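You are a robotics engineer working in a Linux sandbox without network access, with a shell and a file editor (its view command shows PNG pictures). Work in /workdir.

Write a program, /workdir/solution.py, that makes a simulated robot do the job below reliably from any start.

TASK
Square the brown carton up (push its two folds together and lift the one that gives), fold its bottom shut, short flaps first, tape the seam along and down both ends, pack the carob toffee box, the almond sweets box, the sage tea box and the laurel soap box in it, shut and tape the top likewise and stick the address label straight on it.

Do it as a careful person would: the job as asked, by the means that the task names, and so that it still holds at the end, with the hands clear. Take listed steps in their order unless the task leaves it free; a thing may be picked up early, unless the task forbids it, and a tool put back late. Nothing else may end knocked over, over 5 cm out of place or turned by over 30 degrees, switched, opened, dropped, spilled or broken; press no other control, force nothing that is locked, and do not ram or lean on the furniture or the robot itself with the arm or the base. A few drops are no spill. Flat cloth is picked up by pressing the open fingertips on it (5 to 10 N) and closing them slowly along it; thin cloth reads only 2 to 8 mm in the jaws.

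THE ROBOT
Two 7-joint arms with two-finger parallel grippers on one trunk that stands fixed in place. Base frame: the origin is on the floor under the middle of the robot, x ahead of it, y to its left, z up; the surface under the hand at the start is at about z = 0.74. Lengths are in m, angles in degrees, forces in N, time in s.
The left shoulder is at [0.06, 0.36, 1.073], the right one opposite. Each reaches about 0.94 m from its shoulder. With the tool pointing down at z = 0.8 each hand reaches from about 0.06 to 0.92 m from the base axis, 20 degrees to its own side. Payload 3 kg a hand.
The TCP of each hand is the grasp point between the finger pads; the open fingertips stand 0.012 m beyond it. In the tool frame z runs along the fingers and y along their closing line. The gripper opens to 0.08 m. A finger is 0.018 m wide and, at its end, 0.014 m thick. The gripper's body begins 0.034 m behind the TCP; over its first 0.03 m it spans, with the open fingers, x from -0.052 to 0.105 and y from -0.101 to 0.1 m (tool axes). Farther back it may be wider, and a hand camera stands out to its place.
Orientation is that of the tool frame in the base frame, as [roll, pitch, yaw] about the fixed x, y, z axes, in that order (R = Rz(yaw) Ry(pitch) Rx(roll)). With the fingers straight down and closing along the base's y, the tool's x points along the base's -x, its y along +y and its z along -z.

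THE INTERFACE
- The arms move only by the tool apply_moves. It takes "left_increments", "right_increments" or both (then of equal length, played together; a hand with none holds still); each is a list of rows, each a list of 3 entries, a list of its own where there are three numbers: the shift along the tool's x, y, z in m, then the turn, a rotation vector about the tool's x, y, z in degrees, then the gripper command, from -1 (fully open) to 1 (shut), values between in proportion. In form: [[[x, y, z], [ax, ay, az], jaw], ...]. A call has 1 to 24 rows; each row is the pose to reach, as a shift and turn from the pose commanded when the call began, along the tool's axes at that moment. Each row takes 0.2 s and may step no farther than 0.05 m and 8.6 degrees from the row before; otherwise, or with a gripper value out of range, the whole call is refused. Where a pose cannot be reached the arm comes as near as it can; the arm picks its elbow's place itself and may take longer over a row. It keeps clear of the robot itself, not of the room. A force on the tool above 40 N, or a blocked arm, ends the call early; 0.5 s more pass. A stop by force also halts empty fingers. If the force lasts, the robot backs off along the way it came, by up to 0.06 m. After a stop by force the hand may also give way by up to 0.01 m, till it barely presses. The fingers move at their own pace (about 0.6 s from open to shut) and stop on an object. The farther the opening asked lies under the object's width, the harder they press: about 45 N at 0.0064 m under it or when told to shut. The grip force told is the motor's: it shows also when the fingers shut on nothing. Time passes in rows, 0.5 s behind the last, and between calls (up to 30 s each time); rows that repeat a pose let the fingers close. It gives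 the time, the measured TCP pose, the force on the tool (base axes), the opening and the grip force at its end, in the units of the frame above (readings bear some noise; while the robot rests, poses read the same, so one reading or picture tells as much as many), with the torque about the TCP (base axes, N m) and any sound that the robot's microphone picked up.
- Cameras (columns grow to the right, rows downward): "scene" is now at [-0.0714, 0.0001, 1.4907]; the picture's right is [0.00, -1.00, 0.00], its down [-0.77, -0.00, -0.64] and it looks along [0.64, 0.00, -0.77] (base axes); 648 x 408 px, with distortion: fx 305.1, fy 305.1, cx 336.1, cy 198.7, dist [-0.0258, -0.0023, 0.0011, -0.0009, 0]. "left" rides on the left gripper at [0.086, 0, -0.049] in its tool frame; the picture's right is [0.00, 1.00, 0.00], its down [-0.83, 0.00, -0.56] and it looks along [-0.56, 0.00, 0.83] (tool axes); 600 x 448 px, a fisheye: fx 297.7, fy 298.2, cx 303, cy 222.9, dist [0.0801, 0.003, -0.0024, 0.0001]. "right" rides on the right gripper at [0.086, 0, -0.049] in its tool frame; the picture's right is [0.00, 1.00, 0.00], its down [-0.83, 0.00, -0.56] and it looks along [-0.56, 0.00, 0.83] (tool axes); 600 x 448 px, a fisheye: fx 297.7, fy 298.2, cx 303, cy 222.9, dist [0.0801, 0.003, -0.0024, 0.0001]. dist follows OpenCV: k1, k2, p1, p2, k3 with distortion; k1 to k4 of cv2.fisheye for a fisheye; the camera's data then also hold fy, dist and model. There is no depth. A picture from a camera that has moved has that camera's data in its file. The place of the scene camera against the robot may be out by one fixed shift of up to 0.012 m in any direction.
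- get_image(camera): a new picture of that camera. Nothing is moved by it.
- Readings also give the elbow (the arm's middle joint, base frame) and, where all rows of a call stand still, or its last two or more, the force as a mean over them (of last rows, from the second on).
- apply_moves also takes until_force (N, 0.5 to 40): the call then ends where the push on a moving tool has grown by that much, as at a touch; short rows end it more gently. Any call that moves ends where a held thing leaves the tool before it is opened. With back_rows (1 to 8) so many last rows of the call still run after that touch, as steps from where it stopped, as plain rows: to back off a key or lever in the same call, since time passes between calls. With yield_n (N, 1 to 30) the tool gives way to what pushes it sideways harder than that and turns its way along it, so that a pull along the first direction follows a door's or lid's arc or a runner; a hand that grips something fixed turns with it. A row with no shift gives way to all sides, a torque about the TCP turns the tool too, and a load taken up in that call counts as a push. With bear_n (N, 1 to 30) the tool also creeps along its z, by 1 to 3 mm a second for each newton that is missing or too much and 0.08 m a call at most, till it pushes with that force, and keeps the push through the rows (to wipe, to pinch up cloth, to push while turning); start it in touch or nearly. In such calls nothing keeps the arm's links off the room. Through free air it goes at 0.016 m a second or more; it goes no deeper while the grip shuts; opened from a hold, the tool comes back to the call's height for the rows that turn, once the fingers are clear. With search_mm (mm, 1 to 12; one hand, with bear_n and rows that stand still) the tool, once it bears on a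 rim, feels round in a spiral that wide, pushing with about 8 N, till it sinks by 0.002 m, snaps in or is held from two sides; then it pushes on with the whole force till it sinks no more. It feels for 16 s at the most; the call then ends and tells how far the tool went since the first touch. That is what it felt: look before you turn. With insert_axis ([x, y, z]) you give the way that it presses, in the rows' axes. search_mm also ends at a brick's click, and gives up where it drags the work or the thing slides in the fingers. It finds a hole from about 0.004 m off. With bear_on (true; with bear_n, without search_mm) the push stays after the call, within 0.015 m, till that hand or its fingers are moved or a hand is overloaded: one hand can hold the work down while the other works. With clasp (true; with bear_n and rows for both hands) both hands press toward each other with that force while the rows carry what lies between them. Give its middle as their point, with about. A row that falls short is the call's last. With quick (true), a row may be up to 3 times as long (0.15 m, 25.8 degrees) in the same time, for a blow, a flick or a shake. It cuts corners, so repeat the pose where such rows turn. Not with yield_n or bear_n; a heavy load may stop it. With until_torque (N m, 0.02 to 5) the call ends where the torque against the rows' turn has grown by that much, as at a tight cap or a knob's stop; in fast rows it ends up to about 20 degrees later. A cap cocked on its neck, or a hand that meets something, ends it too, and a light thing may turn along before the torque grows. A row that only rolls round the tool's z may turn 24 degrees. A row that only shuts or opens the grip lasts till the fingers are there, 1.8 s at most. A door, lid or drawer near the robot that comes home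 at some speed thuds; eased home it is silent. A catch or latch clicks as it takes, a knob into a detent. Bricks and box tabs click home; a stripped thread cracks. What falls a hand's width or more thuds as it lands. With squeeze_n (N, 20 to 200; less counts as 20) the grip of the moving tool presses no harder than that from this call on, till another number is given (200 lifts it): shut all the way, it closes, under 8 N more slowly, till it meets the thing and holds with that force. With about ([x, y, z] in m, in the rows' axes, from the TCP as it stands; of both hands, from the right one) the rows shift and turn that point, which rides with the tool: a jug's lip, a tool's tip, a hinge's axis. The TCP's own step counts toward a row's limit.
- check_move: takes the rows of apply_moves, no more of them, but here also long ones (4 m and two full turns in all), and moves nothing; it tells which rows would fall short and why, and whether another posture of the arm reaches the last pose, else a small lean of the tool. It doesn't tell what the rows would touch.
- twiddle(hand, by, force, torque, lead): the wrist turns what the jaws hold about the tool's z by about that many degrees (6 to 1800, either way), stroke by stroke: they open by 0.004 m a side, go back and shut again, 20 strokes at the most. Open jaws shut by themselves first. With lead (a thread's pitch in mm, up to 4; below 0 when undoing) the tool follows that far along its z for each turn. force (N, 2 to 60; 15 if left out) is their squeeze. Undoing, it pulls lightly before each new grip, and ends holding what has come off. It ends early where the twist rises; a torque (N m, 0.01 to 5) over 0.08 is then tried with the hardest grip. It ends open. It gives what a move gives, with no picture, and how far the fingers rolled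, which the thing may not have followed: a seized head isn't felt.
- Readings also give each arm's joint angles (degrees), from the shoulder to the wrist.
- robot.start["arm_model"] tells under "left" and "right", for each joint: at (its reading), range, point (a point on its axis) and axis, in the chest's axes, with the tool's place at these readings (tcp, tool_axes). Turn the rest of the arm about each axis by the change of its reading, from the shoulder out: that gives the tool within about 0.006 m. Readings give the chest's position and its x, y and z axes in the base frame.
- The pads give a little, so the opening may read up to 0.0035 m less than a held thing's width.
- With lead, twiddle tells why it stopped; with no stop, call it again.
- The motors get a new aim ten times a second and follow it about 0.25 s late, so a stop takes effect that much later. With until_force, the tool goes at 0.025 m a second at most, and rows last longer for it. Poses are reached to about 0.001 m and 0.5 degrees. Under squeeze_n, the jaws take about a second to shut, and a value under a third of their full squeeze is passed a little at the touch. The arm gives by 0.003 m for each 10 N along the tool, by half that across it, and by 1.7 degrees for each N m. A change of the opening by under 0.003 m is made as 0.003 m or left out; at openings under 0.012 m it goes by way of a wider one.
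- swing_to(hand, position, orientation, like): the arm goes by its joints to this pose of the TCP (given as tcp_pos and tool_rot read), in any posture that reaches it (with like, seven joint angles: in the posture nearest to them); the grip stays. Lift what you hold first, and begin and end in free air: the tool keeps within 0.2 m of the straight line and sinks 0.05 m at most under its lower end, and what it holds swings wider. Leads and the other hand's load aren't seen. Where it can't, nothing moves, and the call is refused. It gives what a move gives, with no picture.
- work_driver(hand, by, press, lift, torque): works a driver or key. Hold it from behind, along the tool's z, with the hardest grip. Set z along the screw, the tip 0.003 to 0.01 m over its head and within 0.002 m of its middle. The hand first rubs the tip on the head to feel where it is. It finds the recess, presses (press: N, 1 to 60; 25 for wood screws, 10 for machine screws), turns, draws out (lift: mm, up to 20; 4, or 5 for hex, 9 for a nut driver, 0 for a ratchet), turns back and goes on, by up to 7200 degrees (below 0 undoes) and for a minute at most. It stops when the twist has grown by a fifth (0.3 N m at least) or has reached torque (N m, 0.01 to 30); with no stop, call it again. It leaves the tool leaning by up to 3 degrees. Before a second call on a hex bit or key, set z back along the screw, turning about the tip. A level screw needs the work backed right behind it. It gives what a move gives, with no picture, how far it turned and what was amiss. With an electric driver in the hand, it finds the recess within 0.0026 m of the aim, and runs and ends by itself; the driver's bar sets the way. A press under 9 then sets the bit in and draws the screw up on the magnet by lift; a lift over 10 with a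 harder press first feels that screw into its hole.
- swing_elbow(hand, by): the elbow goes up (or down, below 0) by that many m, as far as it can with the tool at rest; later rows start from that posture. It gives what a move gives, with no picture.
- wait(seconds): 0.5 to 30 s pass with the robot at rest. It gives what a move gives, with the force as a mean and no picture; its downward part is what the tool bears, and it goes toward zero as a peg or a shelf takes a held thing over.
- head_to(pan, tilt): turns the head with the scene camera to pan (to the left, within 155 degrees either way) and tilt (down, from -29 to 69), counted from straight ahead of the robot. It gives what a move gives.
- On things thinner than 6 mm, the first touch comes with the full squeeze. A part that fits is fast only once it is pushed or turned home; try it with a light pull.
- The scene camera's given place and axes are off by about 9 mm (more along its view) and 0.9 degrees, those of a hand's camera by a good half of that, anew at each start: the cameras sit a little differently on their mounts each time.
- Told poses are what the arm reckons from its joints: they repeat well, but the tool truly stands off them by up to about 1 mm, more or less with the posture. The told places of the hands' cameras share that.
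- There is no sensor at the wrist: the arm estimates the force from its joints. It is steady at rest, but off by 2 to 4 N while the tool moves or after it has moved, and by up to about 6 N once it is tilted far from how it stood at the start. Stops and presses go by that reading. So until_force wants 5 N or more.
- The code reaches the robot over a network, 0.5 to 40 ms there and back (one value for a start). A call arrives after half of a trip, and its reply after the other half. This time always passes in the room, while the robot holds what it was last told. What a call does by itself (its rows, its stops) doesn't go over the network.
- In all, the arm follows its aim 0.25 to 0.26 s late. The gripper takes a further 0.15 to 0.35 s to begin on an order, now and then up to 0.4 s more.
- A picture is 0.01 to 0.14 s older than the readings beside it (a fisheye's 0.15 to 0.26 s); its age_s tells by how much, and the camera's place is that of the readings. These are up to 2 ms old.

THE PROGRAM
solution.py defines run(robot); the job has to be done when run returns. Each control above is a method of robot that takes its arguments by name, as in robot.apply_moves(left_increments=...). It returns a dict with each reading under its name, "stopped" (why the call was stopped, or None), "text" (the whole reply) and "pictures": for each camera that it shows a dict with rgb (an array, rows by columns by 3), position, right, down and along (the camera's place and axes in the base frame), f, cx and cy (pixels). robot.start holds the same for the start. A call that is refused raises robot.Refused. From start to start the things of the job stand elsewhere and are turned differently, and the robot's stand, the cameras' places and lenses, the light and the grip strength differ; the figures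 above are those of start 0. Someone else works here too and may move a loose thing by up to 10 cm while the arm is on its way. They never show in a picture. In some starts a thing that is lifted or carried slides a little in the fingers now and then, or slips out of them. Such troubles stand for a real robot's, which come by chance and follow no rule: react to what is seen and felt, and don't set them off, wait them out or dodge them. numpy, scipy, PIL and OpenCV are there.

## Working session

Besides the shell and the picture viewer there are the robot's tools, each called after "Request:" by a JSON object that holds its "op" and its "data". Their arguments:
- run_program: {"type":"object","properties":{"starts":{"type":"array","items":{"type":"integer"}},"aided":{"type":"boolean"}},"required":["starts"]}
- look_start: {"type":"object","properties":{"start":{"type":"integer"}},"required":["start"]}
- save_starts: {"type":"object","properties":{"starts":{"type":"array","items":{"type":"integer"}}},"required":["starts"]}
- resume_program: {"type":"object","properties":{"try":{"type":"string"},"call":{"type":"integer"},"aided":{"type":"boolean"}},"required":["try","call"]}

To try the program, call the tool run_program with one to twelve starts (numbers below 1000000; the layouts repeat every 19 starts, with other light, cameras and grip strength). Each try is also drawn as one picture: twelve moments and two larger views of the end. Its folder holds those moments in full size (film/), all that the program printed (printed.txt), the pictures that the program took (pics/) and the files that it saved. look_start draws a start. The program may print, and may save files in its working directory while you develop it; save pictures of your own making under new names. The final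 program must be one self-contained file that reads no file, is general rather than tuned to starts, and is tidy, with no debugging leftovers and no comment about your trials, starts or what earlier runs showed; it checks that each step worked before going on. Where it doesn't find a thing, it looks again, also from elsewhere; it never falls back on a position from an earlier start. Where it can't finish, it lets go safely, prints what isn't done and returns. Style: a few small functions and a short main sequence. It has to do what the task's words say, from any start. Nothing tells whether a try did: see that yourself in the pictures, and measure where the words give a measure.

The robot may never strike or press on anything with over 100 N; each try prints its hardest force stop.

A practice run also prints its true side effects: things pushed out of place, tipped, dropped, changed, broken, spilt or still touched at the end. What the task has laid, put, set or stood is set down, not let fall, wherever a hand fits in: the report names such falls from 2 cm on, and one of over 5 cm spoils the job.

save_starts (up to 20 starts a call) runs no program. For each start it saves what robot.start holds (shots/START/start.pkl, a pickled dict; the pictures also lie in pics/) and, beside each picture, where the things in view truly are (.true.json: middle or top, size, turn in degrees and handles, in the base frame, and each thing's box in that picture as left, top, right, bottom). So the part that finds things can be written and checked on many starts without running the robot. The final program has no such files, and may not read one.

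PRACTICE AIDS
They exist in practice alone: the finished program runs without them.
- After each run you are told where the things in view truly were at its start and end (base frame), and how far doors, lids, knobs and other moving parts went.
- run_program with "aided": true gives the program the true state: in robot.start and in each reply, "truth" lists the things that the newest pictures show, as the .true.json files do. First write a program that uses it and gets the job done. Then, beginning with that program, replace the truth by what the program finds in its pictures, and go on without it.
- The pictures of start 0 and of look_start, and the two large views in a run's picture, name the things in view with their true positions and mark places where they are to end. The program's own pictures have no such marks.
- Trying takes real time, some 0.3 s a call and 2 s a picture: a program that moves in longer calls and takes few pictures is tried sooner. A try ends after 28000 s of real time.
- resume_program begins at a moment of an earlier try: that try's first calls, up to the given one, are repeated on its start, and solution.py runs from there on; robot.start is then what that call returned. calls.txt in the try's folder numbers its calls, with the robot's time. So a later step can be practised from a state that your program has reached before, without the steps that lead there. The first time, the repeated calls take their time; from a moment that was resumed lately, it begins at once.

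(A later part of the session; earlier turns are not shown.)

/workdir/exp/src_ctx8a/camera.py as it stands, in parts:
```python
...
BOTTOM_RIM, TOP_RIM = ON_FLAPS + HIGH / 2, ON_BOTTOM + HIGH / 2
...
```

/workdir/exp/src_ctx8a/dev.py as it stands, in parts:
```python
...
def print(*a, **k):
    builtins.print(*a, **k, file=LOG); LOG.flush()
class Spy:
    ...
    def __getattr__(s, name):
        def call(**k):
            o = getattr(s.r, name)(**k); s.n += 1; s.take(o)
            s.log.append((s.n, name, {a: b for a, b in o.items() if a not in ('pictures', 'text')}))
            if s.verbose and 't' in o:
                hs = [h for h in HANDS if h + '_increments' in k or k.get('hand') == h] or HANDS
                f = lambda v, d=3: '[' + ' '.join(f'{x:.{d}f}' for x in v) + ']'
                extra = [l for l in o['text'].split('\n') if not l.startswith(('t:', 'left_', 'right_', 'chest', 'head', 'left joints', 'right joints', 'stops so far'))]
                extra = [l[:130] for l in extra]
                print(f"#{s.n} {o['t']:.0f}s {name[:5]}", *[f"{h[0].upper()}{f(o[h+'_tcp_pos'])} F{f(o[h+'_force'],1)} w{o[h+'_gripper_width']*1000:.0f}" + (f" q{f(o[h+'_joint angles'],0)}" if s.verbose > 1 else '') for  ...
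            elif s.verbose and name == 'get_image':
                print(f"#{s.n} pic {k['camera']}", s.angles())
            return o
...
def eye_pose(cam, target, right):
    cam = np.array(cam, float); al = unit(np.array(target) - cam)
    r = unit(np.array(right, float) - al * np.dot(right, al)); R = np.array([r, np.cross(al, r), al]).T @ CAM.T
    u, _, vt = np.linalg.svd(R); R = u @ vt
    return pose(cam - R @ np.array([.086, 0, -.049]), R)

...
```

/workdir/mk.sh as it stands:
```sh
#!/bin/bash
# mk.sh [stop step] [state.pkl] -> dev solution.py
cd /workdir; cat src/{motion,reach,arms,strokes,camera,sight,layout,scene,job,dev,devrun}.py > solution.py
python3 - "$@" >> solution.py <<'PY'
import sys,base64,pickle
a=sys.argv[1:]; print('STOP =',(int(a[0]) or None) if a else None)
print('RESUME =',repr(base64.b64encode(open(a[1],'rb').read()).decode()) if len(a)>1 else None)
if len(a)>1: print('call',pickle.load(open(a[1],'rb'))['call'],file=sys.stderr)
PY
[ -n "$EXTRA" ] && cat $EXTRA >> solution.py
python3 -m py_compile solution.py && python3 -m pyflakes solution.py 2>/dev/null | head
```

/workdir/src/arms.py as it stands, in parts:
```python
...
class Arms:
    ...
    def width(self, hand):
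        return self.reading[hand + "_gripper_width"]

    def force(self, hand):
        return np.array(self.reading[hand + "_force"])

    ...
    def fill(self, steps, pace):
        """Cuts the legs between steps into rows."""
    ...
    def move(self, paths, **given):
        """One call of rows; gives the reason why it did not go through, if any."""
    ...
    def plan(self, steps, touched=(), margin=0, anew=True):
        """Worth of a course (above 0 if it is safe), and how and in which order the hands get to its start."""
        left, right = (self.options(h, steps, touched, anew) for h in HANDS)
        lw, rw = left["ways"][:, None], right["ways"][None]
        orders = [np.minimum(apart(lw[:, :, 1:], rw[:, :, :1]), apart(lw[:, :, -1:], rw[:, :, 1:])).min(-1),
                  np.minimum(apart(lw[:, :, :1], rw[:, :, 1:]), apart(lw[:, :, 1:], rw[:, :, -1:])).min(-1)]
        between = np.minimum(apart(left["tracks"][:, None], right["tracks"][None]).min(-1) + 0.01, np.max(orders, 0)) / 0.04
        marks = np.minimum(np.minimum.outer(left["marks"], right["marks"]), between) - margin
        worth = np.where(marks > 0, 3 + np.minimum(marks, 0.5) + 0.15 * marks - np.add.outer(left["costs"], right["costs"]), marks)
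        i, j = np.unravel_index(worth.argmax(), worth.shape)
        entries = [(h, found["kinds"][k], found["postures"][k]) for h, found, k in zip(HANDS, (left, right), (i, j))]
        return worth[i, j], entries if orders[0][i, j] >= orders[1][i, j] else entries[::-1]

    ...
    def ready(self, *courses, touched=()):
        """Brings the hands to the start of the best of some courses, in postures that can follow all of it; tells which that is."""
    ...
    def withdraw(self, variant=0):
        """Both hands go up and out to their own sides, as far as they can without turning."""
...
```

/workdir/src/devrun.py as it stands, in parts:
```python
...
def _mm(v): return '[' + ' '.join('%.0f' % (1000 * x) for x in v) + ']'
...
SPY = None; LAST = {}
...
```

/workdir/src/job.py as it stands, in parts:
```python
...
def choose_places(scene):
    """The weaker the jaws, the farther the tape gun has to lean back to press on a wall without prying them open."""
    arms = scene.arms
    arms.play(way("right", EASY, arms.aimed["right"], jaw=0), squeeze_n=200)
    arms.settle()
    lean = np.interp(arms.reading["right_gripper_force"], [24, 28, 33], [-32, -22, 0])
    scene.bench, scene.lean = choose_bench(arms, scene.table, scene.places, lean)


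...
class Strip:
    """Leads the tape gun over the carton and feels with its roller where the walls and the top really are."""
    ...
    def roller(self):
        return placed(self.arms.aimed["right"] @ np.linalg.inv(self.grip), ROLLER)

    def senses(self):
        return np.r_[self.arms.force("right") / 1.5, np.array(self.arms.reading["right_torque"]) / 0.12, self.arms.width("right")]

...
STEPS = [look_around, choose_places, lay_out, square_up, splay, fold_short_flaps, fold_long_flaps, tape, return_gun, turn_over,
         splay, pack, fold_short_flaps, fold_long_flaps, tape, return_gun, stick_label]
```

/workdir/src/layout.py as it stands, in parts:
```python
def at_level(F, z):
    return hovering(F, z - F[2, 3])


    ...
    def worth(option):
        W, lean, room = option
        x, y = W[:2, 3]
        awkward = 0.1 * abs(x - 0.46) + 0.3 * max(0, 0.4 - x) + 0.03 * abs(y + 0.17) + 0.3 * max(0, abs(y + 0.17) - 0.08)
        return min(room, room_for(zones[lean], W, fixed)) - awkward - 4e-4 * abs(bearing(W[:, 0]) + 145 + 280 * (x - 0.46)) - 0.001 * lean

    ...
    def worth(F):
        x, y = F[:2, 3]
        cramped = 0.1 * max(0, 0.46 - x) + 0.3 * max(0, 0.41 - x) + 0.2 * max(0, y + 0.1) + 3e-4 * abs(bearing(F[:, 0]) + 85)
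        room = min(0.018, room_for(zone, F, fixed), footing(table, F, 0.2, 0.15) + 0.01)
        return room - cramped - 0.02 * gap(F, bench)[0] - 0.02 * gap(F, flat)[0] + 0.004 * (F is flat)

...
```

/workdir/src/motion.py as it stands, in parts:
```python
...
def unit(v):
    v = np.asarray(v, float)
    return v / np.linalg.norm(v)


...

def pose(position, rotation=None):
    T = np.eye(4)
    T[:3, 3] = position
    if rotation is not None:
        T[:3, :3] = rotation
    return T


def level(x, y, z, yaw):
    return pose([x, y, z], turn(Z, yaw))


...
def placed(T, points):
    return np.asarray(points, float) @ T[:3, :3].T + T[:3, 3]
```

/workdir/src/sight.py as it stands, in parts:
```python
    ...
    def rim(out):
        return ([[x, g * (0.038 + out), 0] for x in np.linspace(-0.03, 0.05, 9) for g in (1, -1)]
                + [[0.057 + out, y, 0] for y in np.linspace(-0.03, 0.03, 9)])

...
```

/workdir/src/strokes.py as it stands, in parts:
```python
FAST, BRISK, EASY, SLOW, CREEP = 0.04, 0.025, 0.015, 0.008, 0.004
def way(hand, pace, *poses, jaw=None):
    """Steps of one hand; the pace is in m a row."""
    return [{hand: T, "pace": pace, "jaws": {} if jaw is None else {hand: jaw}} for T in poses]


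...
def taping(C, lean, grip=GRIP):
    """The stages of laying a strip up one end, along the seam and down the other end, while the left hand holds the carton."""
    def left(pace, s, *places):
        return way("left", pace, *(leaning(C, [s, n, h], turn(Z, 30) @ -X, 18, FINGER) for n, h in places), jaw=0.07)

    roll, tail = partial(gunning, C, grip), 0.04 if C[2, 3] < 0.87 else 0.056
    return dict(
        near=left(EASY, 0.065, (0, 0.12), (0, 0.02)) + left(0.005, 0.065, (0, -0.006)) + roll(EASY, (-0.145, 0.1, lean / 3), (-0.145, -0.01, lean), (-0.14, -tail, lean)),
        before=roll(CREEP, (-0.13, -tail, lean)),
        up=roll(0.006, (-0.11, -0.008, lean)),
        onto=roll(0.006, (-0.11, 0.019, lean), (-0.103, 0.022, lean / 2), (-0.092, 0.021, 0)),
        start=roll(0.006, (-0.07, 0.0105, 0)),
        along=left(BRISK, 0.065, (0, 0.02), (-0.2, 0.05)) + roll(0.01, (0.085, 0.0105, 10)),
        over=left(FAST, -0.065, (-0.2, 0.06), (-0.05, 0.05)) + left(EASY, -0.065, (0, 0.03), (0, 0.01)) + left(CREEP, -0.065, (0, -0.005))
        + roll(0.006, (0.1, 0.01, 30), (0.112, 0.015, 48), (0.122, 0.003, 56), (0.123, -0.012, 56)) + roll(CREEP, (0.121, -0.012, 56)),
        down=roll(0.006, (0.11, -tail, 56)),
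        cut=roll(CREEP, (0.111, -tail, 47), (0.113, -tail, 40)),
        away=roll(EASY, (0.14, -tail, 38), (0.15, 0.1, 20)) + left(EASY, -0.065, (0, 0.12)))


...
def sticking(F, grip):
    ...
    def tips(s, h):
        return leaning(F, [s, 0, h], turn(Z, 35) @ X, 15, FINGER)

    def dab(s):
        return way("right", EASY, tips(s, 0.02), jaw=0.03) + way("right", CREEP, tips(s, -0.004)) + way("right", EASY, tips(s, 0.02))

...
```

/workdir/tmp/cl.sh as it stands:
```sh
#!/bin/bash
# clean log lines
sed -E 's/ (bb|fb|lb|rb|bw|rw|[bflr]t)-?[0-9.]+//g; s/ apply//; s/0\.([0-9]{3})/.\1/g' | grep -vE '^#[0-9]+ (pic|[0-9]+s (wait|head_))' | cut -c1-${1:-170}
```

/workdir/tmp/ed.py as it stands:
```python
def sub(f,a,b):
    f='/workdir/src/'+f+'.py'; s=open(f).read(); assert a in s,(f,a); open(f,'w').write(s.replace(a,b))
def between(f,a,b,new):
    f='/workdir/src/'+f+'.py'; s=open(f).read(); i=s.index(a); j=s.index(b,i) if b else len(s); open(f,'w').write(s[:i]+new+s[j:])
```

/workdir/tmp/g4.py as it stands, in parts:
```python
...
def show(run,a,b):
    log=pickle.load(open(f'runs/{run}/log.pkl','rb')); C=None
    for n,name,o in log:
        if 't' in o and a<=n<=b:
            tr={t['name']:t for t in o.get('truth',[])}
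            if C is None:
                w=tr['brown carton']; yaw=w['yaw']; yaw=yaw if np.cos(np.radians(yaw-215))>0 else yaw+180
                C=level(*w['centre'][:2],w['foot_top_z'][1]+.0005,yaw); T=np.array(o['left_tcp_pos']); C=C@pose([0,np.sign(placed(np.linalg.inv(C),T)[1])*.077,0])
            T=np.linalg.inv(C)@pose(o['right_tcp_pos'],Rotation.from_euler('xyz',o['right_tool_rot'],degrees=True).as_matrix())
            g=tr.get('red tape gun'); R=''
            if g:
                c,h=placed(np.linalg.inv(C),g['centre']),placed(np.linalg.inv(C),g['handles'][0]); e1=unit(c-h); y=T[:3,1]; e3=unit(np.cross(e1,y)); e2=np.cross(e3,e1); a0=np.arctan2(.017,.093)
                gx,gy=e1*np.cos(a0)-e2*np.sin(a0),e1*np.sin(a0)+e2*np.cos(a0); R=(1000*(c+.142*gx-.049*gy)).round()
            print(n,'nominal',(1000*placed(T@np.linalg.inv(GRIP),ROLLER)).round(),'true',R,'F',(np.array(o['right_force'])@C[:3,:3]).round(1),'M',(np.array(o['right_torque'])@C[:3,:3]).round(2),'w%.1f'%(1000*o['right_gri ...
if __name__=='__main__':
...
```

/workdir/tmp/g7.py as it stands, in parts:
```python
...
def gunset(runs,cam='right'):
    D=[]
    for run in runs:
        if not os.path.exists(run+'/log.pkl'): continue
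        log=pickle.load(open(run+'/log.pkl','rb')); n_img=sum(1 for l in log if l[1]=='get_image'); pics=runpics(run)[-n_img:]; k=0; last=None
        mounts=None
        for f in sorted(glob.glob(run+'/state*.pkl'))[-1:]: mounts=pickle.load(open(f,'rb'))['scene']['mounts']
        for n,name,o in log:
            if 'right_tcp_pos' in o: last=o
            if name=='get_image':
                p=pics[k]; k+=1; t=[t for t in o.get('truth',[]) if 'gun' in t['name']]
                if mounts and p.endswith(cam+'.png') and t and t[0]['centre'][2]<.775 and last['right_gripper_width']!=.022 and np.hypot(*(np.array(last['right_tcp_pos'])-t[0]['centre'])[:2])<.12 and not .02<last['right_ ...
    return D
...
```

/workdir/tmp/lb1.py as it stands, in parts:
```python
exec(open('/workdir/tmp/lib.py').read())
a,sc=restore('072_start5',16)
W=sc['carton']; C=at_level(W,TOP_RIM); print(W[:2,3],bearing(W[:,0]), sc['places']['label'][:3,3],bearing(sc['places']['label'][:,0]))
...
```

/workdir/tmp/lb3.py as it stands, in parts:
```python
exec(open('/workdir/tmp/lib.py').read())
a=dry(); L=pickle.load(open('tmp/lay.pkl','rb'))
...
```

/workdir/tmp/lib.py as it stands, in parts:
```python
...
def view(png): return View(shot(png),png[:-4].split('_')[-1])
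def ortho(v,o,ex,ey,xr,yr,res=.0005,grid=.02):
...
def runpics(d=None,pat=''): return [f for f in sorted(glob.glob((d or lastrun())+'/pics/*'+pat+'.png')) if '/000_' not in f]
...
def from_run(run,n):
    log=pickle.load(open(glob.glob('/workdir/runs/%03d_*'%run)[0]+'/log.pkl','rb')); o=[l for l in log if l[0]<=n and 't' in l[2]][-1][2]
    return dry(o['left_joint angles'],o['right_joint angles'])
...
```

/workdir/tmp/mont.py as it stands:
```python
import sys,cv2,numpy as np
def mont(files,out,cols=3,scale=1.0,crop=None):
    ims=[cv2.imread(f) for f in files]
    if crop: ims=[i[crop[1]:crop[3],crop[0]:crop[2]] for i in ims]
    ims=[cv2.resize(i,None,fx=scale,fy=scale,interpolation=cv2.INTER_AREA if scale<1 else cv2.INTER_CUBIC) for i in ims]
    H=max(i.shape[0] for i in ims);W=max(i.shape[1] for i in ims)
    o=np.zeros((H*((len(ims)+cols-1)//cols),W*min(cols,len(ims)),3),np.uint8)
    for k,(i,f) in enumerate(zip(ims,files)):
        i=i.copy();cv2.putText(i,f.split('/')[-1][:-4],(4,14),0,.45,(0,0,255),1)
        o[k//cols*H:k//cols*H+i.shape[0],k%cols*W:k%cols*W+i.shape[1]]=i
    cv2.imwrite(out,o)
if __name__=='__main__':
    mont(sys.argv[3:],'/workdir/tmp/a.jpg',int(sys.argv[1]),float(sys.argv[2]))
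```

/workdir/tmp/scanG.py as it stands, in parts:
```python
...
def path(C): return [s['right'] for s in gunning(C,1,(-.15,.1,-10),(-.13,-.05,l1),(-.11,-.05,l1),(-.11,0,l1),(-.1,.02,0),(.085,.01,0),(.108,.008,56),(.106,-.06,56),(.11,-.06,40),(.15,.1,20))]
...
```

```bash
cd /workdir && d=runs/073_start5; grep 'heard' $d/log.txt | sed -E 's/^#([0-9]+).*R\[[-0-9. ]* ([0-9.]+)\] F.*heard: (.*)/\2:\3/' | tr '\n' ' '; echo; awk '/STEP 16/,/STEP 17/' $d/log.txt | tmp/cl.sh 150 | cut -c1-150; ls $d/pics | grep png | tail -22 | tr '\n' ' '
```

```text
0.961:rip 0.960:snap, rip 0.992:snap, rip 1.028:rip 1.028:rip 1.031:rip, rip, rip, rip 0.950:rip 0.921:snap, rip 0.953:snap 
STEP 16 stick_label call 82 t 1038.6
#83 1045s L[.484 .046 .915] F[2.0 1.2 1.4] w70 lw87.4
  ready 1 / 2 3.61 l0r0 0s
  note label (.593,.067,14) err[0 -2] 2.9
#86 1048s L[.486 .041 .915] F[1.8 1.9 1.1] w50 lw87.4
#87 1049s L[.516 .049 .845] F[1.1 2.0 0.8] w50 lw87.4
#88 1051s L[.546 .056 .829] F[1.2 1.0 1.1] w50 lw87.4
#89 1056s L[.511 .048 .875] F[1.3 1.4 1.2] w0 lw87.4
#90 1059s L[.491 .043 .965] F[0.4 1.8 1.4] w0 lw87.4
#91 1063s R[.424 -.551 1.137] F[-1.3 -0.4 -0.3] w50 lw87.4
#92 1066s swing R[.402 -.247 1.137] F[-1.1 -1.0 -1.7] w50 lw87.4
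#93 1068s R[.351 -.257 .978] F[-2.8 0.3 0.8] w50 lw87.4
  enter right True dq [0 0 0 0 0 0 0] [ 79 -70 -48 147 -40  79 -16]
#94 1069s L[.491 .042 1.137] F[0.5 1.5 1.2] w0 lw87.4
  enter left False dq  [ 37  26   8  79  41  86 -17]
#95 1071s L[.506 .222 1.137] F[0.1 1.4 1.7] w0 lw87.4
#96 1073s R[.519 -.401 1.137] F[-2.1 0.6 -0.1] w50 lw87.4
  WITHDRAW ['3.64 r0l0', '2.77 r2l2', '2.54 r2l2'] [0.82, 0.76, 0.63]
#97 1077s R[.350 -.258 .979] F[-1.4 -1.7 -0.1] w50 lw87.4
#98 1078s L[.506 .221 1.137] F[1.3 2.1 1.1] w0 lw87.4
  enter left False dq  [ 37  26   8  79  41  86 -17]
#99 1079s L[.488 .281 1.147] F[1.8 1.3 2.3] w0 lw87.4
#100 1081s R[.469 -.341 1.158] F[-1.9 0.2 -0.4] w50 lw87.4
  WITHDRAW ['3.64 r0l0', '2.77 r2l2', '2.54 r2l2', '2.93 r0l2', '2.72 r0l2'] [0.82, 0.76, 0.63]
#101 1085s R[.350 -.257 .979] F[-0.7 1.0 0.0] w50 lw87.4
#102 1085s L[.504 .274 1.148] F[1.2 0.8 2.5] w0 lw87.4
  enter left False dq  [ 37  26   8  79  41  86 -17]
#103 1088s R[.519 -.280 1.178] F[-2.8 -0.7 0.3] w50 lw87.4
#104 1089s L[.521 .280 1.188] F[1.5 1.7 1.2] w0 lw87.4
  WITHDRAW ['3.64 r0l0', '2.77 r2l2', '2.54 r2l2', '2.93 r0l2', '2.72 r0l2', '2.97 r0l2', '2.76 r0l2'] [0.82, 0.76, 0.63]
#105 1093s R[.350 -.258 .979] F[-1.1 -2.1 0.7] w50 lw87.4
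#106 1093s L[.521 .280 1.187] F[2.1 1.2 1.2] w0 lw87.4
  enter left False dq  [ 37  26   8  79  41  86 -17]
#107 1096s R[.470 -.221 1.197] F[-2.0 -0.5 -0.9] w50 lw87.4
#108 1098s L[.470 .220 1.246] F[1.1 0.3 2.6] w0 lw87.4
  WITHDRAW ['2.77 r2l2', '2.54 r2l2', '2.93 r0l2', '2.72 r0l2', '2.97 r0l2', '2.76 r0l2', '3.03 r0l2', '2.82 r0l2'] [0.82, 0.76, 0.63]
  FAILED the arms find no way to their next place insist:1380 stick_label:1670 at_carton:1331 approach:1324 ready:347 ['2.97 r0l2', '2.76 r0l2', '3.03
the arms find no way to their next place
#109 1099s L[.470 .220 1.246] F[1.1 0.2 2.9] w0 lw87.4
#110 1100s R[.470 -.220 1.197] F[-1.7 0.3 -1.1] w50 lw87.4
#112 1102s L[.475 .217 1.247] F[1.6 1.0 2.1] w0 lw87.4
#113 1105s R[.520 -.399 1.197] F[-2.4 -1.7 -1.6] w50
  WITHDRAW ['2.77 r2l2', '2.54 r2l2', '2.93 r0l2', '2.72 r0l2', '2.97 r0l2', '2.76 r0l2', '3.03 r0l2', '2.82 r0l2'] [0.82, 0.76, 0.63]
  LET GO done
#114 1109s R[.351 -.257 .978] F[-2.6 -0.1 0.0] w50 lw87.4
#115 1110s L[.476 .216 1.247] F[1.6 0.9 1.2] w0 lw87.4
  enter left False dq  [ 37  26   8  79  41  86 -17]
#116 1111s L[.476 .216 1.247] F[1.6 0.9 1.3] w0 lw87.4
#117 1113s R[.520 -.400 1.137] F[-0.6 0.3 -1.6] w50 lw87.4
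  WITHDRAW ['2.93 r0l2', '2.72 r0l2', '2.97 r0l2', '2.76 r0l2', '3.03 r0l2', '2.82 r0l2', '2.85 r0l2', '2.65 r0l2'] [0.82, 0.76, 0.63]
#118 1117s R[.350 -.258 .979] F[-1.7 -1.3 -1.1] w50 lw87.4
#119 1118s L[.476 .216 1.247] F[2.1 0.9 1.4] w0 lw87.4
  enter left False dq  [ 37  26   8  79  41  86 -17]
#120 1119s L[.476 .216 1.247] F[2.1 0.8 1.3] w0 lw87.4
#121 1121s R[.469 -.340 1.157] F[-0.3 0.5 -0.1] w50 lw87.4
  WITHDRAW ['2.97 r0l2', '2.76 r0l2', '3.03 r0l2', '2.82 r0l2', '2.85 r0l2', '2.65 r0l2', '2.89 r0l2', '2.69 r0l2'] [0.82, 0.76, 0.63]
#122 1124s R[.350 -.257 .979] F[-0.5 -1.6 0.1] w50 lw87.4
#123 1125s L[.476 .216 1.247] F[1.4 0.6 1.5] w0 lw87.4
  enter left False dq  [ 37  26   8  79  41  86 -17]
#124 1126s L[.476 .216 1.247] F[1.6 0.4 1.2] w0 lw87.4
#125 1128s R[.520 -.281 1.176] F[-0.8 -1.3 -1.0] w50 lw87.4
  WITHDRAW ['3.03 r0l2', '2.82 r0l2', '2.85 r0l2', '2.65 r0l2', '2.89 r0l2', '2.69 r0l2', '2.93 r0l2', '2.73 r0l2'] [0.82, 0.76, 0.63]
#126 1132s R[.350 -.258 .979] F[-0.9 -1.5 1.5] w50 lw87.4
#127 1133s L[.476 .216 1.247] F[1.4 1.3 1.4] w0 lw87.4
  enter left False dq  [ 37  26   8  79  41  86 -17]
#128 1134s L[.473 .218 1.277] F[1.4 1.5 1.5] w0 lw87.4
#129 1136s R[.470 -.220 1.198] F[-1.8 -0.2 -0.6] w50 lw87.4
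  WITHDRAW ['2.85 r0l2', '2.65 r0l2', '2.89 r0l2', '2.69 r0l2', '2.93 r0l2', '2.73 r0l2', '2.99 r0l2', '2.79 r0l2'] [0.82, 0.76, 0.63]
  FAILED the arms find no way to their next place insist:1380 stick_label:1670 at_carton:1331 approach:1324 ready:347 ['2.93 r0l2', '2.73 r0l2', '2.99
the arms find no way to their next place
#130 1137s L[.473 .218 1.277] F[1.6 1.1 2.0] w0 lw87.4
#131 1138s R[.470 -.220 1.197] F[-1.5 -0.1 -0.5] w50 lw87.4
#133 1140s L[.475 .217 1.277] F[1.6 1.5 1.7] w0 lw87.4
#134 1142s R[.519 -.399 1.197] F[0.8 -1.2 1.0] w50
  WITHDRAW ['2.85 r0l2', '2.65 r0l2', '2.89 r0l2', '2.69 r0l2', '2.93 r0l2', '2.73 r0l2', '2.99 r0l2', '2.79 r0l2'] [0.82, 0.76, 0.63]
  LET GO done
#135 1148s R[.309 -.197 .980] F[-1.0 -0.8 1.7] w50 lw87.4
#136 1148s L[.476 .216 1.277] F[1.6 1.8 2.6] w0 lw87.4
#137 1154s swing L[.402 -.137 1.137] F[-1.7 -2.3 2.4] w0 lw87.4
#138 1155s L[.403 -.137 .961] F[-1.6 -2.4 1.4] w0 lw87.4
  enter left True dq [-1  0  1  0  0  0  0] [ 40  12   2  99  44  84 -23]
  ready 1 / 2 2.59 r1l2 2s
  look top (.412,-.175,-144) [ 92 102 109 112  86] sh0.90 err[3 -1] yaw-0.1 tilt90 lw87 1s
#144 1158s L[.401 -.133 .959] F[-1.6 -1.8 2.0] w0 lw87.4
#145 1160s R[.311 -.201 .979] F[-1.1 -0.3 0.6] w80 lw87.4
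#146 1164s L[.427 -.113 .865] F[-1.4 -1.6 2.7] w0 lw87.4
#147 1166s R[.360 -.166 .868] F[-2.4 -1.0 -1.4] w30 lw87.4
#148 1168s R[.360 -.165 .849] F[-9.4 -9.4 34.8] w29 lw87.4
#149 1171s L[.451 -.097 .862] F[-1.8 -2.0 1.2] w14 lw87.5
#150 1173s L[.459 .080 1.014] F[-1.3 -2.2 1.4] w14 lw87.5
#151 1174s R[.359 -.166 .869] F[-1.1 -2.8 -0.6] w30 lw87.5
#152 1175s R[.392 -.142 .868] F[-1.1 -0.8 -0.8] w30 lw87.5
#153 1177s R[.392 -.142 .849] F[-8.0 -6.3 28.7] w30 lw87.5
#154 1178s R[.392 -.142 .868] F[0.5 -1.1 1.2] w30 lw87.5
#155 1179s R[.424 -.118 .868] F[-1.7 -2.6 -0.1] w30 lw87.5
#156 1181s R[.424 -.118 .850] F[-5.3 -5.1 20.3] w30 lw87.5
#157 1182s R[.424 -.118 .869] F[-1.2 -1.4 -0.3] w30 lw87.5
#158 1184s R[.360 -.166 .979] F[0.0 -1.4 -0.7] w80 lw87.5
  look top (.411,-.175,-144) [ 92 110 105 117  89] sh0.94 err[2 0] yaw-0.3 tilt90 lw88 1s
STEP 17 inspect call 163 t 1184.8
619_right.png 620_left.png 621_right.png 622_scene.png 674_left.png 675_right.png 676_scene.png 685_right.png 688_left.png 753_right.png 754_left.png 755_right.png 756_scene.png 773_left.png 774_right.png 775_scene.png 776_right.png 781_left.png 784_left.png 787_left.png 794_right.png 799_right.png 
```

```bash
cd /workdir && d=runs/073_start5; grep -v "apply_moves\|get_image\|wait" $d/calls.txt | tail -5 | cut -c1-250; python3 tmp/mont.py 3 0.75 $d/pics/{776_right,781_left,784_left,787_left,794_right,799_right}.png
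```

```text
563 941.8 s swing_to
642 1066.1 s swing_to
687 1153.7 s swing_to
728 1215.9 s swing_to
733 1227.2 s swing_to
```

View /workdir/tmp/a.jpg

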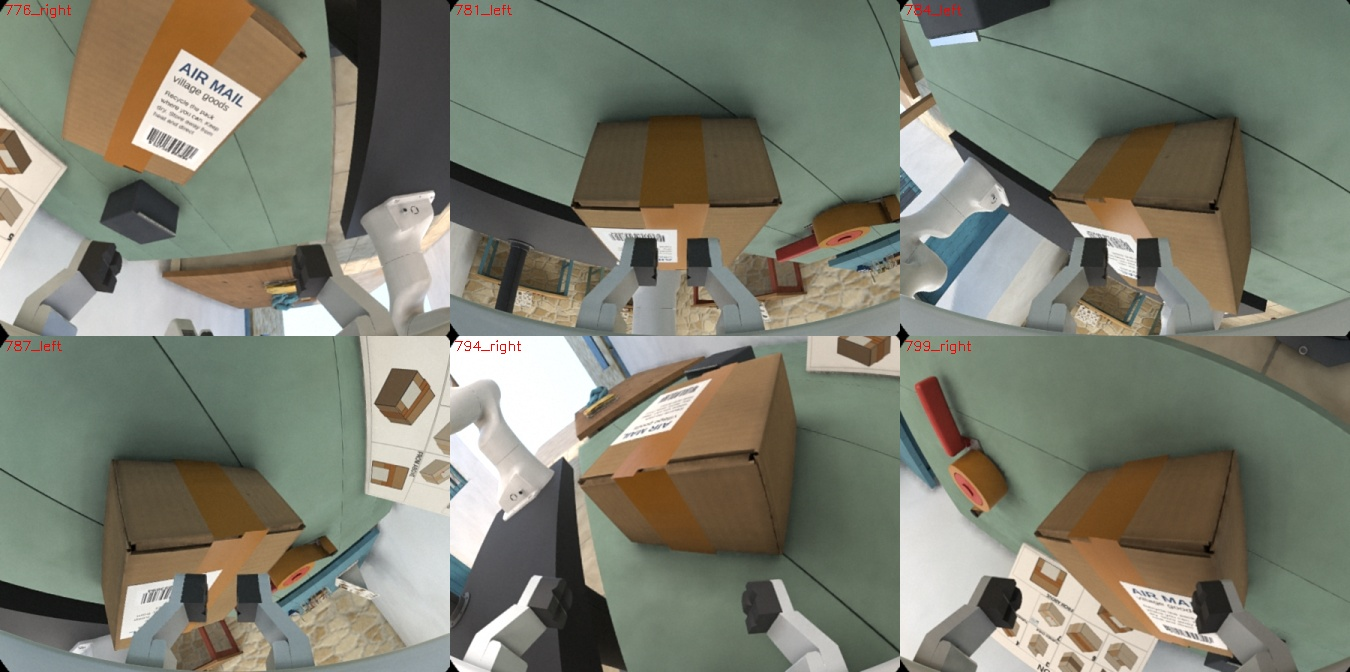

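```bash
cd /workdir && cat > tmp/t1.py <<'E'
exec(open('/workdir/tmp/lib.py').read())
C=level(.4115,-.174,TOP_RIM,216); out=[]
for d,lo,hi in (('runs/072_start5',0,612),('runs/073_start5',776,900)):
  for g in (-1,1):
    best=[]
    for f in runpics(d):
        n=int(os.path.basename(f).split('_')[0])
        if not (lo<=n<=hi) or (d.endswith('072_start5') and n<440): continue
        s=json.load(open(f[:-4]+'.json')); p=np.array(s['position']); m=placed(C,[g*.104,0,-.045]); v=p-m
        c=unit(v)@C[:3,0]*g; 
        if -unit(v)@np.array(s['along'])>.75: best.append((c/np.linalg.norm(v),f))
    for sc,f in sorted(best)[-2:]:
        im=ortho(view(f),placed(C,[g*.104,0,0]),C[:3,1]*g,Z,(-.08,.08),(-.105,.015),grid=.02); cv2.putText(im,f[-14:]+str(g),(60,235),0,.5,(0,0,255),1); out.append(im)
cv2.imwrite('tmp/a.jpg',np.vstack([np.hstack(out[:4]),np.hstack(out[4:])]))
E
python3 tmp/t1.py
```

```text
(no output)
```

View /workdir/tmp/a.jpg

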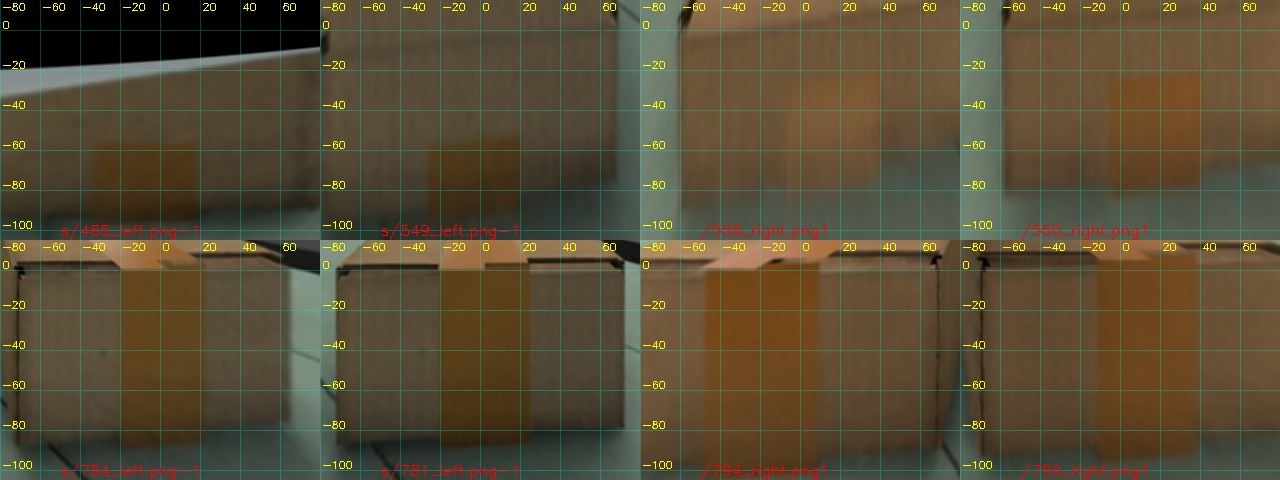

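```bash
cd /workdir && cat > tmp/t2.py <<'E'
exec(open('/workdir/tmp/lib.py').read())
out=[]
for n in (5,13,2,7,10,4):
  d='runs/067_start%d'%n; st=pickle.load(open(d+'/state08.pkl','rb')); C=at_level(st['scene']['carton'],BOTTOM_RIM)
  fs=runpics(d); 
  log=pickle.load(open(d+'/log.pkl','rb'))
  t8=[l[2]['t'] for l in log if l[0]<=st['call'] and 't' in l[2]][-1]
  k=sum(1 for l in log if l[0]<=st['call'] and l[1]=='get_image')
  for g in (-1,1):
    best=[]
    for f in fs[k-3:]:
        s=json.load(open(f[:-4]+'.json')); p=np.array(s['position']); m=placed(C,[g*.104,0,-.045]); v=p-m
        c=unit(v)@C[:3,0]*g
        if -unit(v)@np.array(s['along'])>.7: best.append((c/np.linalg.norm(v),f))
    sc,f=sorted(best)[-1]
    im=ortho(view(f),placed(C,[g*.104,0,0]),C[:3,1]*g,Z,(-.055,.055),(-.105,.015),grid=.02); cv2.putText(im,'%d %s %d'%(n,f[-14:-4],g),(20,235),0,.5,(0,0,255),1); out.append(im)
cv2.imwrite('tmp/a.jpg',np.vstack([np.hstack(out[0::2]),np.hstack(out[1::2])]))
E
python3 tmp/t2.py; d=runs/067_start5; awk '/STEP 7/,/STEP 8/' $d/log.txt | tmp/cl.sh 130 | tail -32 | grep -v "^  ready\|look"
```

```text
#332 547s R[.258 -.310 1.073] F[-1.6 -0.4 -4.5] w22 lw87.4
#333 550s R[.226 -.335 1.025] F[-1.4 -1.5 -3.7] w22 lw87.4
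#334 550s R[.228 -.334 1.025] F[-1.0 -1.1 -3.9] w22 lw87.4
  push 0.0 [121 0 -12] C [425 -175 908]
#335 551s R[.229 -.332 1.024] F[-1.5 -0.7 -3.6] w22 lw87.4
  push 0.7 [119 0 -12] C [425 -175 908]
#336 552s R[.231 -.331 1.025] F[-1.7 -0.4 -3.2] w22 lw87.4
  push -0.0 [117 0 -12] C [425 -175 908]
#337 552s R[.233 -.330 1.024] F[-1.5 0.0 -3.3] w22 lw87.4
  push 0.2 [115 0 -12] C [425 -175 908]
#338 553s R[.234 -.329 1.025] F[-1.7 -1.0 -3.3] w22 lw87.4
  push 0.6 [113 0 -12] C [425 -175 908]
#339 554s R[.235 -.328 1.025] F[-1.2 -0.6 -3.5] w22 lw87.4
  push 0.5 [111 0 -12] C [425 -175 908]
#340 554s R[.237 -.326 1.025] F[-0.7 -0.3 -3.8] w22 lw87.4
  push 0.4 [109 0 -12] C [425 -175 908]
#341 555s R[.238 -.325 1.025] F[-2.8 -2.0 -3.7] w22 lw87.4
  push 2.4 [107 0 -12] C [425 -175 908]
#342 556s R[.239 -.325 1.025] F[-4.1 -2.8 -3.1] w22 lw87.4
  push 3.7 [105 0 -12] C [425 -175 908]
#343 557s R[.241 -.323 1.024] F[-4.8 -3.7 -3.5] w22 lw87.4 heard: rip
  push 4.7 [103 0 -12] C [425 -175 908]
#344 557s R[.242 -.322 1.025] F[-4.8 -3.7 -3.3] w22 lw87.4
  push 5.9 [101 0 -12] C [425 -175 908]
#345 558s R[.244 -.321 1.024] F[-5.1 -2.8 -3.8] w23 lw87.4 heard: rip
  push 7.4 [99 0 -12] C [425 -175 908]
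#346 560s R[.244 -.321 .976] F[-3.8 -3.8 -3.5] w23 lw87.4
#347 564s R[.273 -.299 1.008] F[-8.9 -8.1 -2.4] w23 lw87.4 heard: snap
#348 567s R[.293 -.284 1.189] F[-2.3 -1.2 -4.6] w22 lw87.4
#349 569s L[.483 -.132 1.043] F[-0.4 0.2 0.5] w70 lw87.4
STEP 8 return_gun call 353 t 570.3
```

View /workdir/tmp/a.jpg

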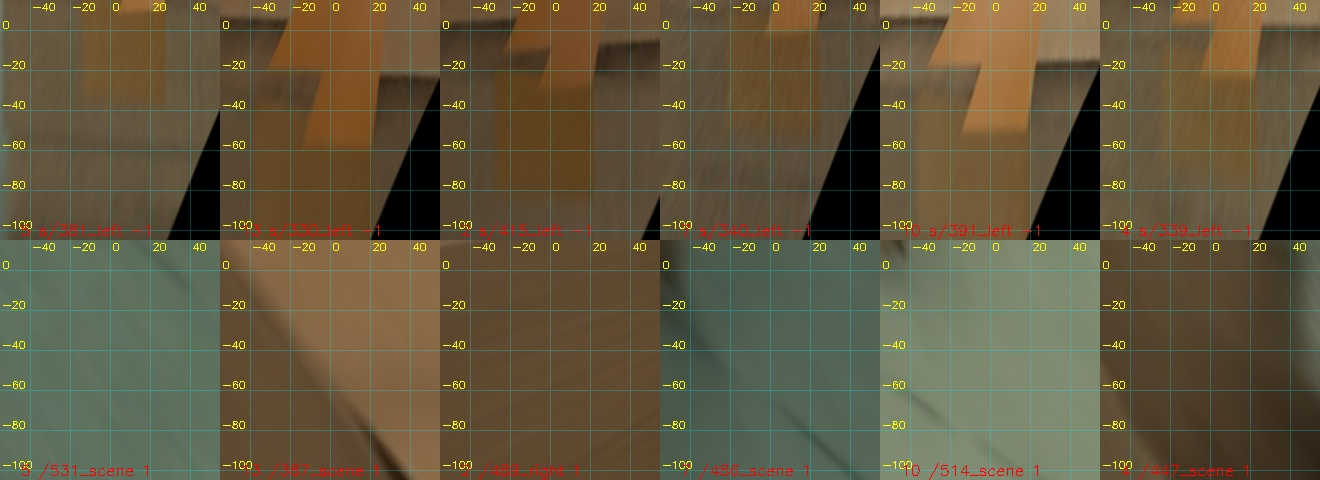

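```bash
cd /workdir && cat > tmp/t3.py <<'E'
exec(open('/workdir/tmp/lib.py').read())
import re
for d in sys.argv[1:]:
  d='runs/'+d; log=pickle.load(open(d+'/log.pkl','rb')); by={n:o for n,name,o in log}; lines=open(d+'/log.txt').read().split('\n')
  groups=[]; last=None
  for i,l in enumerate(lines):
    m=re.match(r'#(\d+) ',l)
    if m: last=int(m[1])
    if l.startswith('  push'):
        if not groups or last>groups[-1][-1][0]+1: groups.append([])
        groups[-1].append((last,float(l.split()[1])))
  for g in groups:
    n0=g[0][0]; o0=by[n0]; p0=np.array(o0['right_tcp_pos']); dvec=np.array(by[g[-1][0]]['right_tcp_pos'])-p0
    if abs(dvec[2])>.004 or np.linalg.norm(dvec)<.003: continue
    u=-unit(dvec*[1,1,0]); s=''
    for n,p in g[-5:]+[(g[-1][0]+1,None)]:
        o=by[n]; F=(np.array(o['right_force'])-o0['right_force'])@u; T=np.linalg.norm((np.array(o['right_torque'])-o0['right_torque'])[:2])
        s+=' | %s F%.1f T%.2f w%.1f%s'%('roll' if p is None else '%.1f'%p,F,T,1000*(o['right_gripper_width']-o0['right_gripper_width']),' '+(o.get('heard') or '').replace('rip','r').replace('snap','S').replace(', ',''))
    print(d[5:],'g%.0f'%o0['right_gripper_force'],s)
E
python3 tmp/t3.py 064_start3 067_start{5,2,7,10,13,4} 072_start5 073_start5
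```

```text
064_start3 g24  | 0.7 F-0.1 T0.13 w0.0  | 2.7 F3.5 T0.38 w0.0 r | 4.8 F4.5 T0.35 w0.4  | 4.6 F3.0 T0.26 w0.6  | 6.7 F3.1 T0.32 w1.0  | roll F2.1 T0.32 w1.2 r
067_start5 g27  | 2.4 F2.0 T0.35 w0.0  | 3.7 F3.5 T0.56 w0.0  | 4.7 F4.6 T0.62 w0.0 r | 5.9 F4.6 T0.56 w0.4  | 7.4 F4.3 T0.55 w0.8 r | roll F3.9 T0.52 w0.8 
067_start2 g31  | 0.4 F1.3 T0.06 w0.0  | 3.8 F4.7 T0.45 w0.0 r | 5.1 F6.9 T0.56 w0.0  | 5.5 F6.2 T0.52 w0.2  | 7.1 F7.4 T0.61 w0.4  | roll F5.1 T0.38 w0.6 r
067_start7 g38  | 1.9 F1.5 T0.25 w0.0  | 4.2 F3.4 T0.57 w0.0 r | 4.6 F3.8 T0.62 w0.0  | 5.8 F5.8 T0.75 w0.0 r | 7.1 F7.4 T0.88 w0.0  | roll F5.7 T0.65 w0.0 r
067_start10 g29  | 1.0 F2.5 T0.07 w0.0  | 2.9 F4.4 T0.29 w0.0  | 5.1 F4.7 T0.38 w0.4 r | 6.0 F5.5 T0.52 w0.4  | 7.1 F7.4 T0.61 w0.4  | roll F4.3 T0.48 w0.4 r
067_start13 g34  | 1.5 F1.1 T0.22 w0.0  | 3.5 F3.3 T0.44 w0.0 r | 4.4 F4.6 T0.53 w0.0  | 5.9 F5.3 T0.69 w0.1  | 6.7 F6.1 T0.79 w0.1 r | roll F4.1 T0.75 w0.1 r
067_start4 g42  | 1.2 F1.4 T0.14 w0.0  | 1.8 F2.3 T0.23 w0.0  | 4.7 F4.6 T0.60 w0.0 r | 6.5 F6.2 T0.84 w0.0  | 8.1 F8.3 T1.02 w0.0  | roll F7.2 T0.85 w0.0 r
072_start5 g27  | 2.2 F1.7 T0.33 w0.0 r | 5.1 F4.0 T0.71 w0.0  | 6.3 F4.3 T0.63 w0.4 r | 5.2 F4.7 T0.42 w0.4  | 7.3 F4.0 T0.54 w0.8  | roll F3.9 T0.40 w0.8 Sr
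073_start5 g27  | 0.6 F1.5 T0.07 w0.0  | 2.8 F4.3 T0.30 w0.0  | 4.6 F5.6 T0.54 w0.0  | 4.7 F5.8 T0.55 w0.0 r | 6.6 F5.4 T0.64 w0.4  | roll F6.2 T0.53 w0.4 Sr
```

```bash
cd /workdir && python3 - <<'E'
exec(open('/workdir/tmp/ed.py').read())
sub('strokes','    roll, tail = partial(gunning, C, grip), 0.04 if C[2, 3] < 0.87 else 0.056\n','    roll, tail = partial(gunning, C, grip), 0.056\n')
sub('strokes','tips(s, -0.004)','tips(s, -0.0025)')
sub('dev','''            o = getattr(s.r, name)(**k); s.n += 1''','''            try: o = getattr(s.r, name)(**k)
            except s.Refused as e: print('  REFUSED', str(e)[:330]); raise
            s.n += 1''')
sub('arms','''        return worth[i, j], entries if orders[0][i, j] >= orders[1][i, j] else entries[::-1]''','''        ease = [min(order[i, j], 0.02) + 0.015 * (kind > 1) + 0.01 * order[i, j] for order, (_, kind, _) in zip(orders, entries)]
        return worth[i, j], entries if ease[0] >= ease[1] else entries[::-1]''')
E
cat > tmp/x4.py <<'E'
_play=Strip.play
def slowplay(s,*stages):
    for stage in stages:
        if stage in ('up','down','start'):
            a=s.arms; path=a.fill(taping(s.C,s.lean,s.grip)[stage],.003)['right']
            for T in path:
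                a.heard=''; SPY.verbose=False; a.move({'right':[T]*5}); SPY.verbose=True
                t=SPY.fresh.get('red tape gun')
                print('   ',stage,_mm(placed(np.linalg.inv(s.C),s.roller())),'F',a.force('right').round(1),'w%.1f'%(1000*a.width('right')),a.heard)
            a.heard='rip'
        else: _play(s,stage)
Strip.play=slowplay
def inspect(scene):
    arms=scene.arms; C=rim(scene); arms.withdraw()
    for hand,g in (('left',-1),('right',1)):
        for n,d in ((0.0,0.13),(0.08,0.1),(-.08,.1)):
            for right in (Y,-Y):
                T=eye_pose(placed(C,[g*(0.104+d),n,0.05]),placed(C,[g*.104,0,-.03]),C[:3,:3]@right)
                st=way(hand,FAST,T)
                if arms.plan(st)[0]>0 and T[2,3]>.8:
                    arms.ready(st); scene.view(hand); break
            else: continue
            break
        arms.withdraw()
STEPS[9:]=[inspect]
E
EXTRA=tmp/x4.py ./mk.sh 0 runs/067_start5/state07.pkl
```

```text
call 281
```

Request:
{"op": "resume_program", "data": {"try": "067_start5", "call": 281, "aided": true}}

```text
start 5: the program ran to its end; ended at 683 s after 140 calls; force stops 0; side effects: none; picture: runs/074_start5/film.png
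truly, at the start (base frame, m): brown carton middle [0.362, -0.209, 0.742], turned -68.0 degrees; carob toffee box middle [0.306, 0.054, 0.756], turned 44.0 degrees; brown carton inside top [0.326, -0.223, 0.818], turned -68.0 degrees; almond sweets box middle [0.49, 0.23, 0.758], turned 71.0 degrees; sage tea box middle [0.429, -0.015, 0.76], turned 95.0 degrees; laurel soap box middle [0.456, 0.093, 0.755], turned 122.0 degrees; address label middle [0.593, 0.069, 0.815], turned -79.0 degrees; label feeder middle [0.619, 0.074, 0.777], turned -79.0 degrees; brown carton back top flap middle [0.496, -0.316, 0.751], turned to 0.0 degrees (shut 90.0, open 0.0); brown carton back wall middle [0.419, -0.348, 0.751], turned to 178.0 degrees (shut 90.0, open 0.0); brown carton front top flap middle [0.44, -0.177, 0.742], turned to 0.0 degrees (shut 90.0, open 0.0); brown carton left top flap middle [0.427, -0.155, 0.748], turned to 0.0 degrees (shut 90.0, open 0.0); brown carton left wall middle [0.353, -0.185, 0.748], turned to 2.0 degrees (shut 90.0, open 0.0); brown carton back bottom flap middle [0.341, -0.379, 0.751], turned to 0.0 degrees (shut 90.0, open 0.0); red tape gun middle [0.459, -0.529, 0.769], turned 6.0 degrees; brown carton front bottom flap middle [0.285, -0.24, 0.742], turned to 0.0 degrees (shut 90.0, open 0.0)
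truly, at the end (base frame, m): brown carton middle [0.386, -0.108, 0.861], turned -142.0 degrees; carob toffee box middle [0.382, 0.24, 0.756], turned 0.0 degrees; brown carton inside top [0.433, -0.168, 0.901], turned -142.0 degrees; almond sweets box middle [0.49, 0.23, 0.758], turned 71.0 degrees; sage tea box middle [0.442, 0.36, 0.76], turned -180.0 degrees; laurel soap box middle [0.559, 0.34, 0.755], turned 180.0 degrees; address label middle [0.593, 0.069, 0.815], turned -79.0 degrees; brown carton back bottom flap middle [0.452, -0.203, 0.907], turned to 90.3 degrees (shut 90.0, open 0.0); brown carton back wall middle [0.475, -0.233, 0.861], turned to 92.6 degrees (shut 90.0, open 0.0); brown carton right bottom flap middle [0.381, -0.21, 0.903], turned to 90.0 degrees (shut 90.0, open 0.0); brown carton left bottom flap middle [0.48, -0.13, 0.903], turned to 90.0 degrees (shut 90.0, open 0.0); brown carton right wall middle [0.35, -0.233, 0.861], turned to 87.4 degrees (shut 90.0, open 0.0); brown carton front bottom flap middle [0.41, -0.138, 0.907], turned to 90.3 degrees (shut 90.0, open 0.0); red tape gun middle [0.461, -0.529, 0.769], turned 7.0 degrees; brown carton back top flap middle [0.475, -0.232, 0.778], turned to 0.9 degrees (shut 90.0, open 0.0); brown carton left wall middle [0.511, -0.108, 0.861], turned to 87.4 degrees (shut 90.0, open 0.0)
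truly, parts that move: brown carton back top flap turns from 90 (shut) to 0 (open) degrees: 0 at the start, 0 to 8.1 on the way, 0.9 at the end; brown carton back wall turns from 90 (shut) to 0 (open) degrees: 178 at the start, 45.9 to 178 on the way, 92.6 at the end; brown carton front top flap turns from 90 (shut) to 0 (open) degrees: 0 at the start, -4 to 1.4 on the way, 1 at the end; brown carton left top flap turns from 90 (shut) to 0 (open) degrees: 0 at the start, 0 to 0 on the way, 0 at the end; brown carton left wall turns from 90 (shut) to 0 (open) degrees: 2 at the start, 2 to 134.1 on the way, 87.4 at the end; brown carton back bottom flap turns from 90 (shut) to 0 (open) degrees: 0 at the start, -45.2 to 90.4 on the way, 90.3 at the end; brown carton front bottom flap turns from 90 (shut) to 0 (open) degrees: 0 at the start, -45.3 to 90.3 on the way, 90.3 at the end; brown carton left bottom flap turns from 90 (shut) to 0 (open) degrees: 0 at the start, -0.1 to 108.8 on the way, 90 at the end
DONE []
```

```bash
cd /workdir && d=runs/074_start5; grep '^    \(up\|down\|start\)\|heard' $d/log.txt | tmp/cl.sh 110 | sed -E 's/ +/ /g'; python3 tmp/mont.py 2 1 $(ls $d/pics/*.png | tail -2)
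```

```text
 up [-110 0 -53] F [ 2.6 0.8 -4.9] w22.8 
 up [-110 0 -50] F [ 2.3 0.9 -5. ] w22.8 
 up [-110 0 -48] F [ 1.9 0.6 -5.1] w22.8 
 up [-110 0 -45] F [ 1.9 1.4 -5.1] w22.8 
 up [-110 0 -42] F [ 0.5 1.2 -5.6] w22.8 
 up [-110 0 -39] F [ 0.1 0.8 -5.9] w22.8 
 up [-110 0 -36] F [-0.2 0.7 -5.9] w22.8 rip
 up [-110 0 -33] F [ 0.1 0.8 -5.5] w22.8 
 up [-110 -0 -31] F [ 0.5 1.3 -5.6] w22.8 
 up [-110 -0 -28] F [-0.1 1.9 -5.4] w22.8 
 up [-110 -0 -25] F [ 0.3 2.3 -5.4] w22.8 rip
 up [-110 -0 -22] F [-0.1 2.2 -5. ] w22.8 
 up [-110 -0 -19] F [ 0. 1.3 -5.2] w22.8 
 up [-110 -0 -16] F [ 0.3 1.7 -5.3] w22.8 
 up [-110 -0 -14] F [-0.2 1.1 -5.4] w22.8 
 up [-110 0 -11] F [-0.9 1.4 -5.6] w22.8 
 up [-110 0 -8] F [-0.6 0.9 -5.8] w22.8 
#56 544s R[.569 -.072 1.075] F[0.1 1.5 -5.6] w23 heard: rip
#64 553s R[.528 -.103 1.102] F[-1.3 0.2 0.2] w22 heard: rip
 start [-90 0 11] F [-0.3 0.9 9.4] w22.0 
 start [-87 0 11] F [-0.6 1.8 9.3] w22.0 
 start [-84 0 11] F [-1.3 1.5 9.2] w22.0 
 start [-82 0 11] F [-1.2 0.2 8.1] w22.0 
 start [-79 0 11] F [-0.7 0.5 8.3] w22.0 
 start [-76 0 11] F [-1.5 0.8 9. ] w22.0 rip
 start [-73 0 11] F [-0.7 1.2 11.3] w22.0 
 start [-70 0 11] F [-1.6 0.7 11.8] w22.0 
#76 574s R[.362 -.230 1.105] F[-1.0 0.4 13.0] w22 heard: rip, rip, rip
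#91 597s R[.242 -.323 1.023] F[-4.9 -2.1 -2.9] w22 lw87.4 heard: rip
 down [110 -0 -15] F [-4.8 -2. -2.6] w23.2 
 down [110 -0 -18] F [-5.1 -2.1 -2.1] w23.2 
 down [110 -0 -21] F [-5.4 -2.6 -2.2] w23.2 
 down [110 -0 -24] F [-5.5 -2.5 -2.2] w23.2 
 down [110 -0 -27] F [-4.6 -2.3 -2.9] w23.2 
 down [110 -0 -30] F [-4.2 -2.1 -2.5] w23.2 rip
 down [110 -0 -33] F [-4.2 -2.5 -3.7] w23.2 
 down [110 0 -35] F [-3.9 -2.7 -3.3] w23.2 
 down [110 0 -38] F [-3.9 -3.1 -4.5] w23.2 
 down [110 0 -41] F [-3.7 -3. -4.2] w23.2 
 down [110 0 -44] F [-3.3 -3.6 -4.4] w23.2 
 down [110 0 -47] F [-2.9 -2.8 -4.4] w23.2 
 down [110 0 -50] F [-3.7 -2.8 -3.6] w23.2 
 down [110 0 -53] F [-3.7 -2.2 -3.8] w23.2 
 down [110 0 -56] F [-4.6 -2.8 -3.5] w23.2 
#110 625s R[.275 -.297 1.012] F[-7.4 -4.9 -1.0] w23 lw87.4 heard: snap
```

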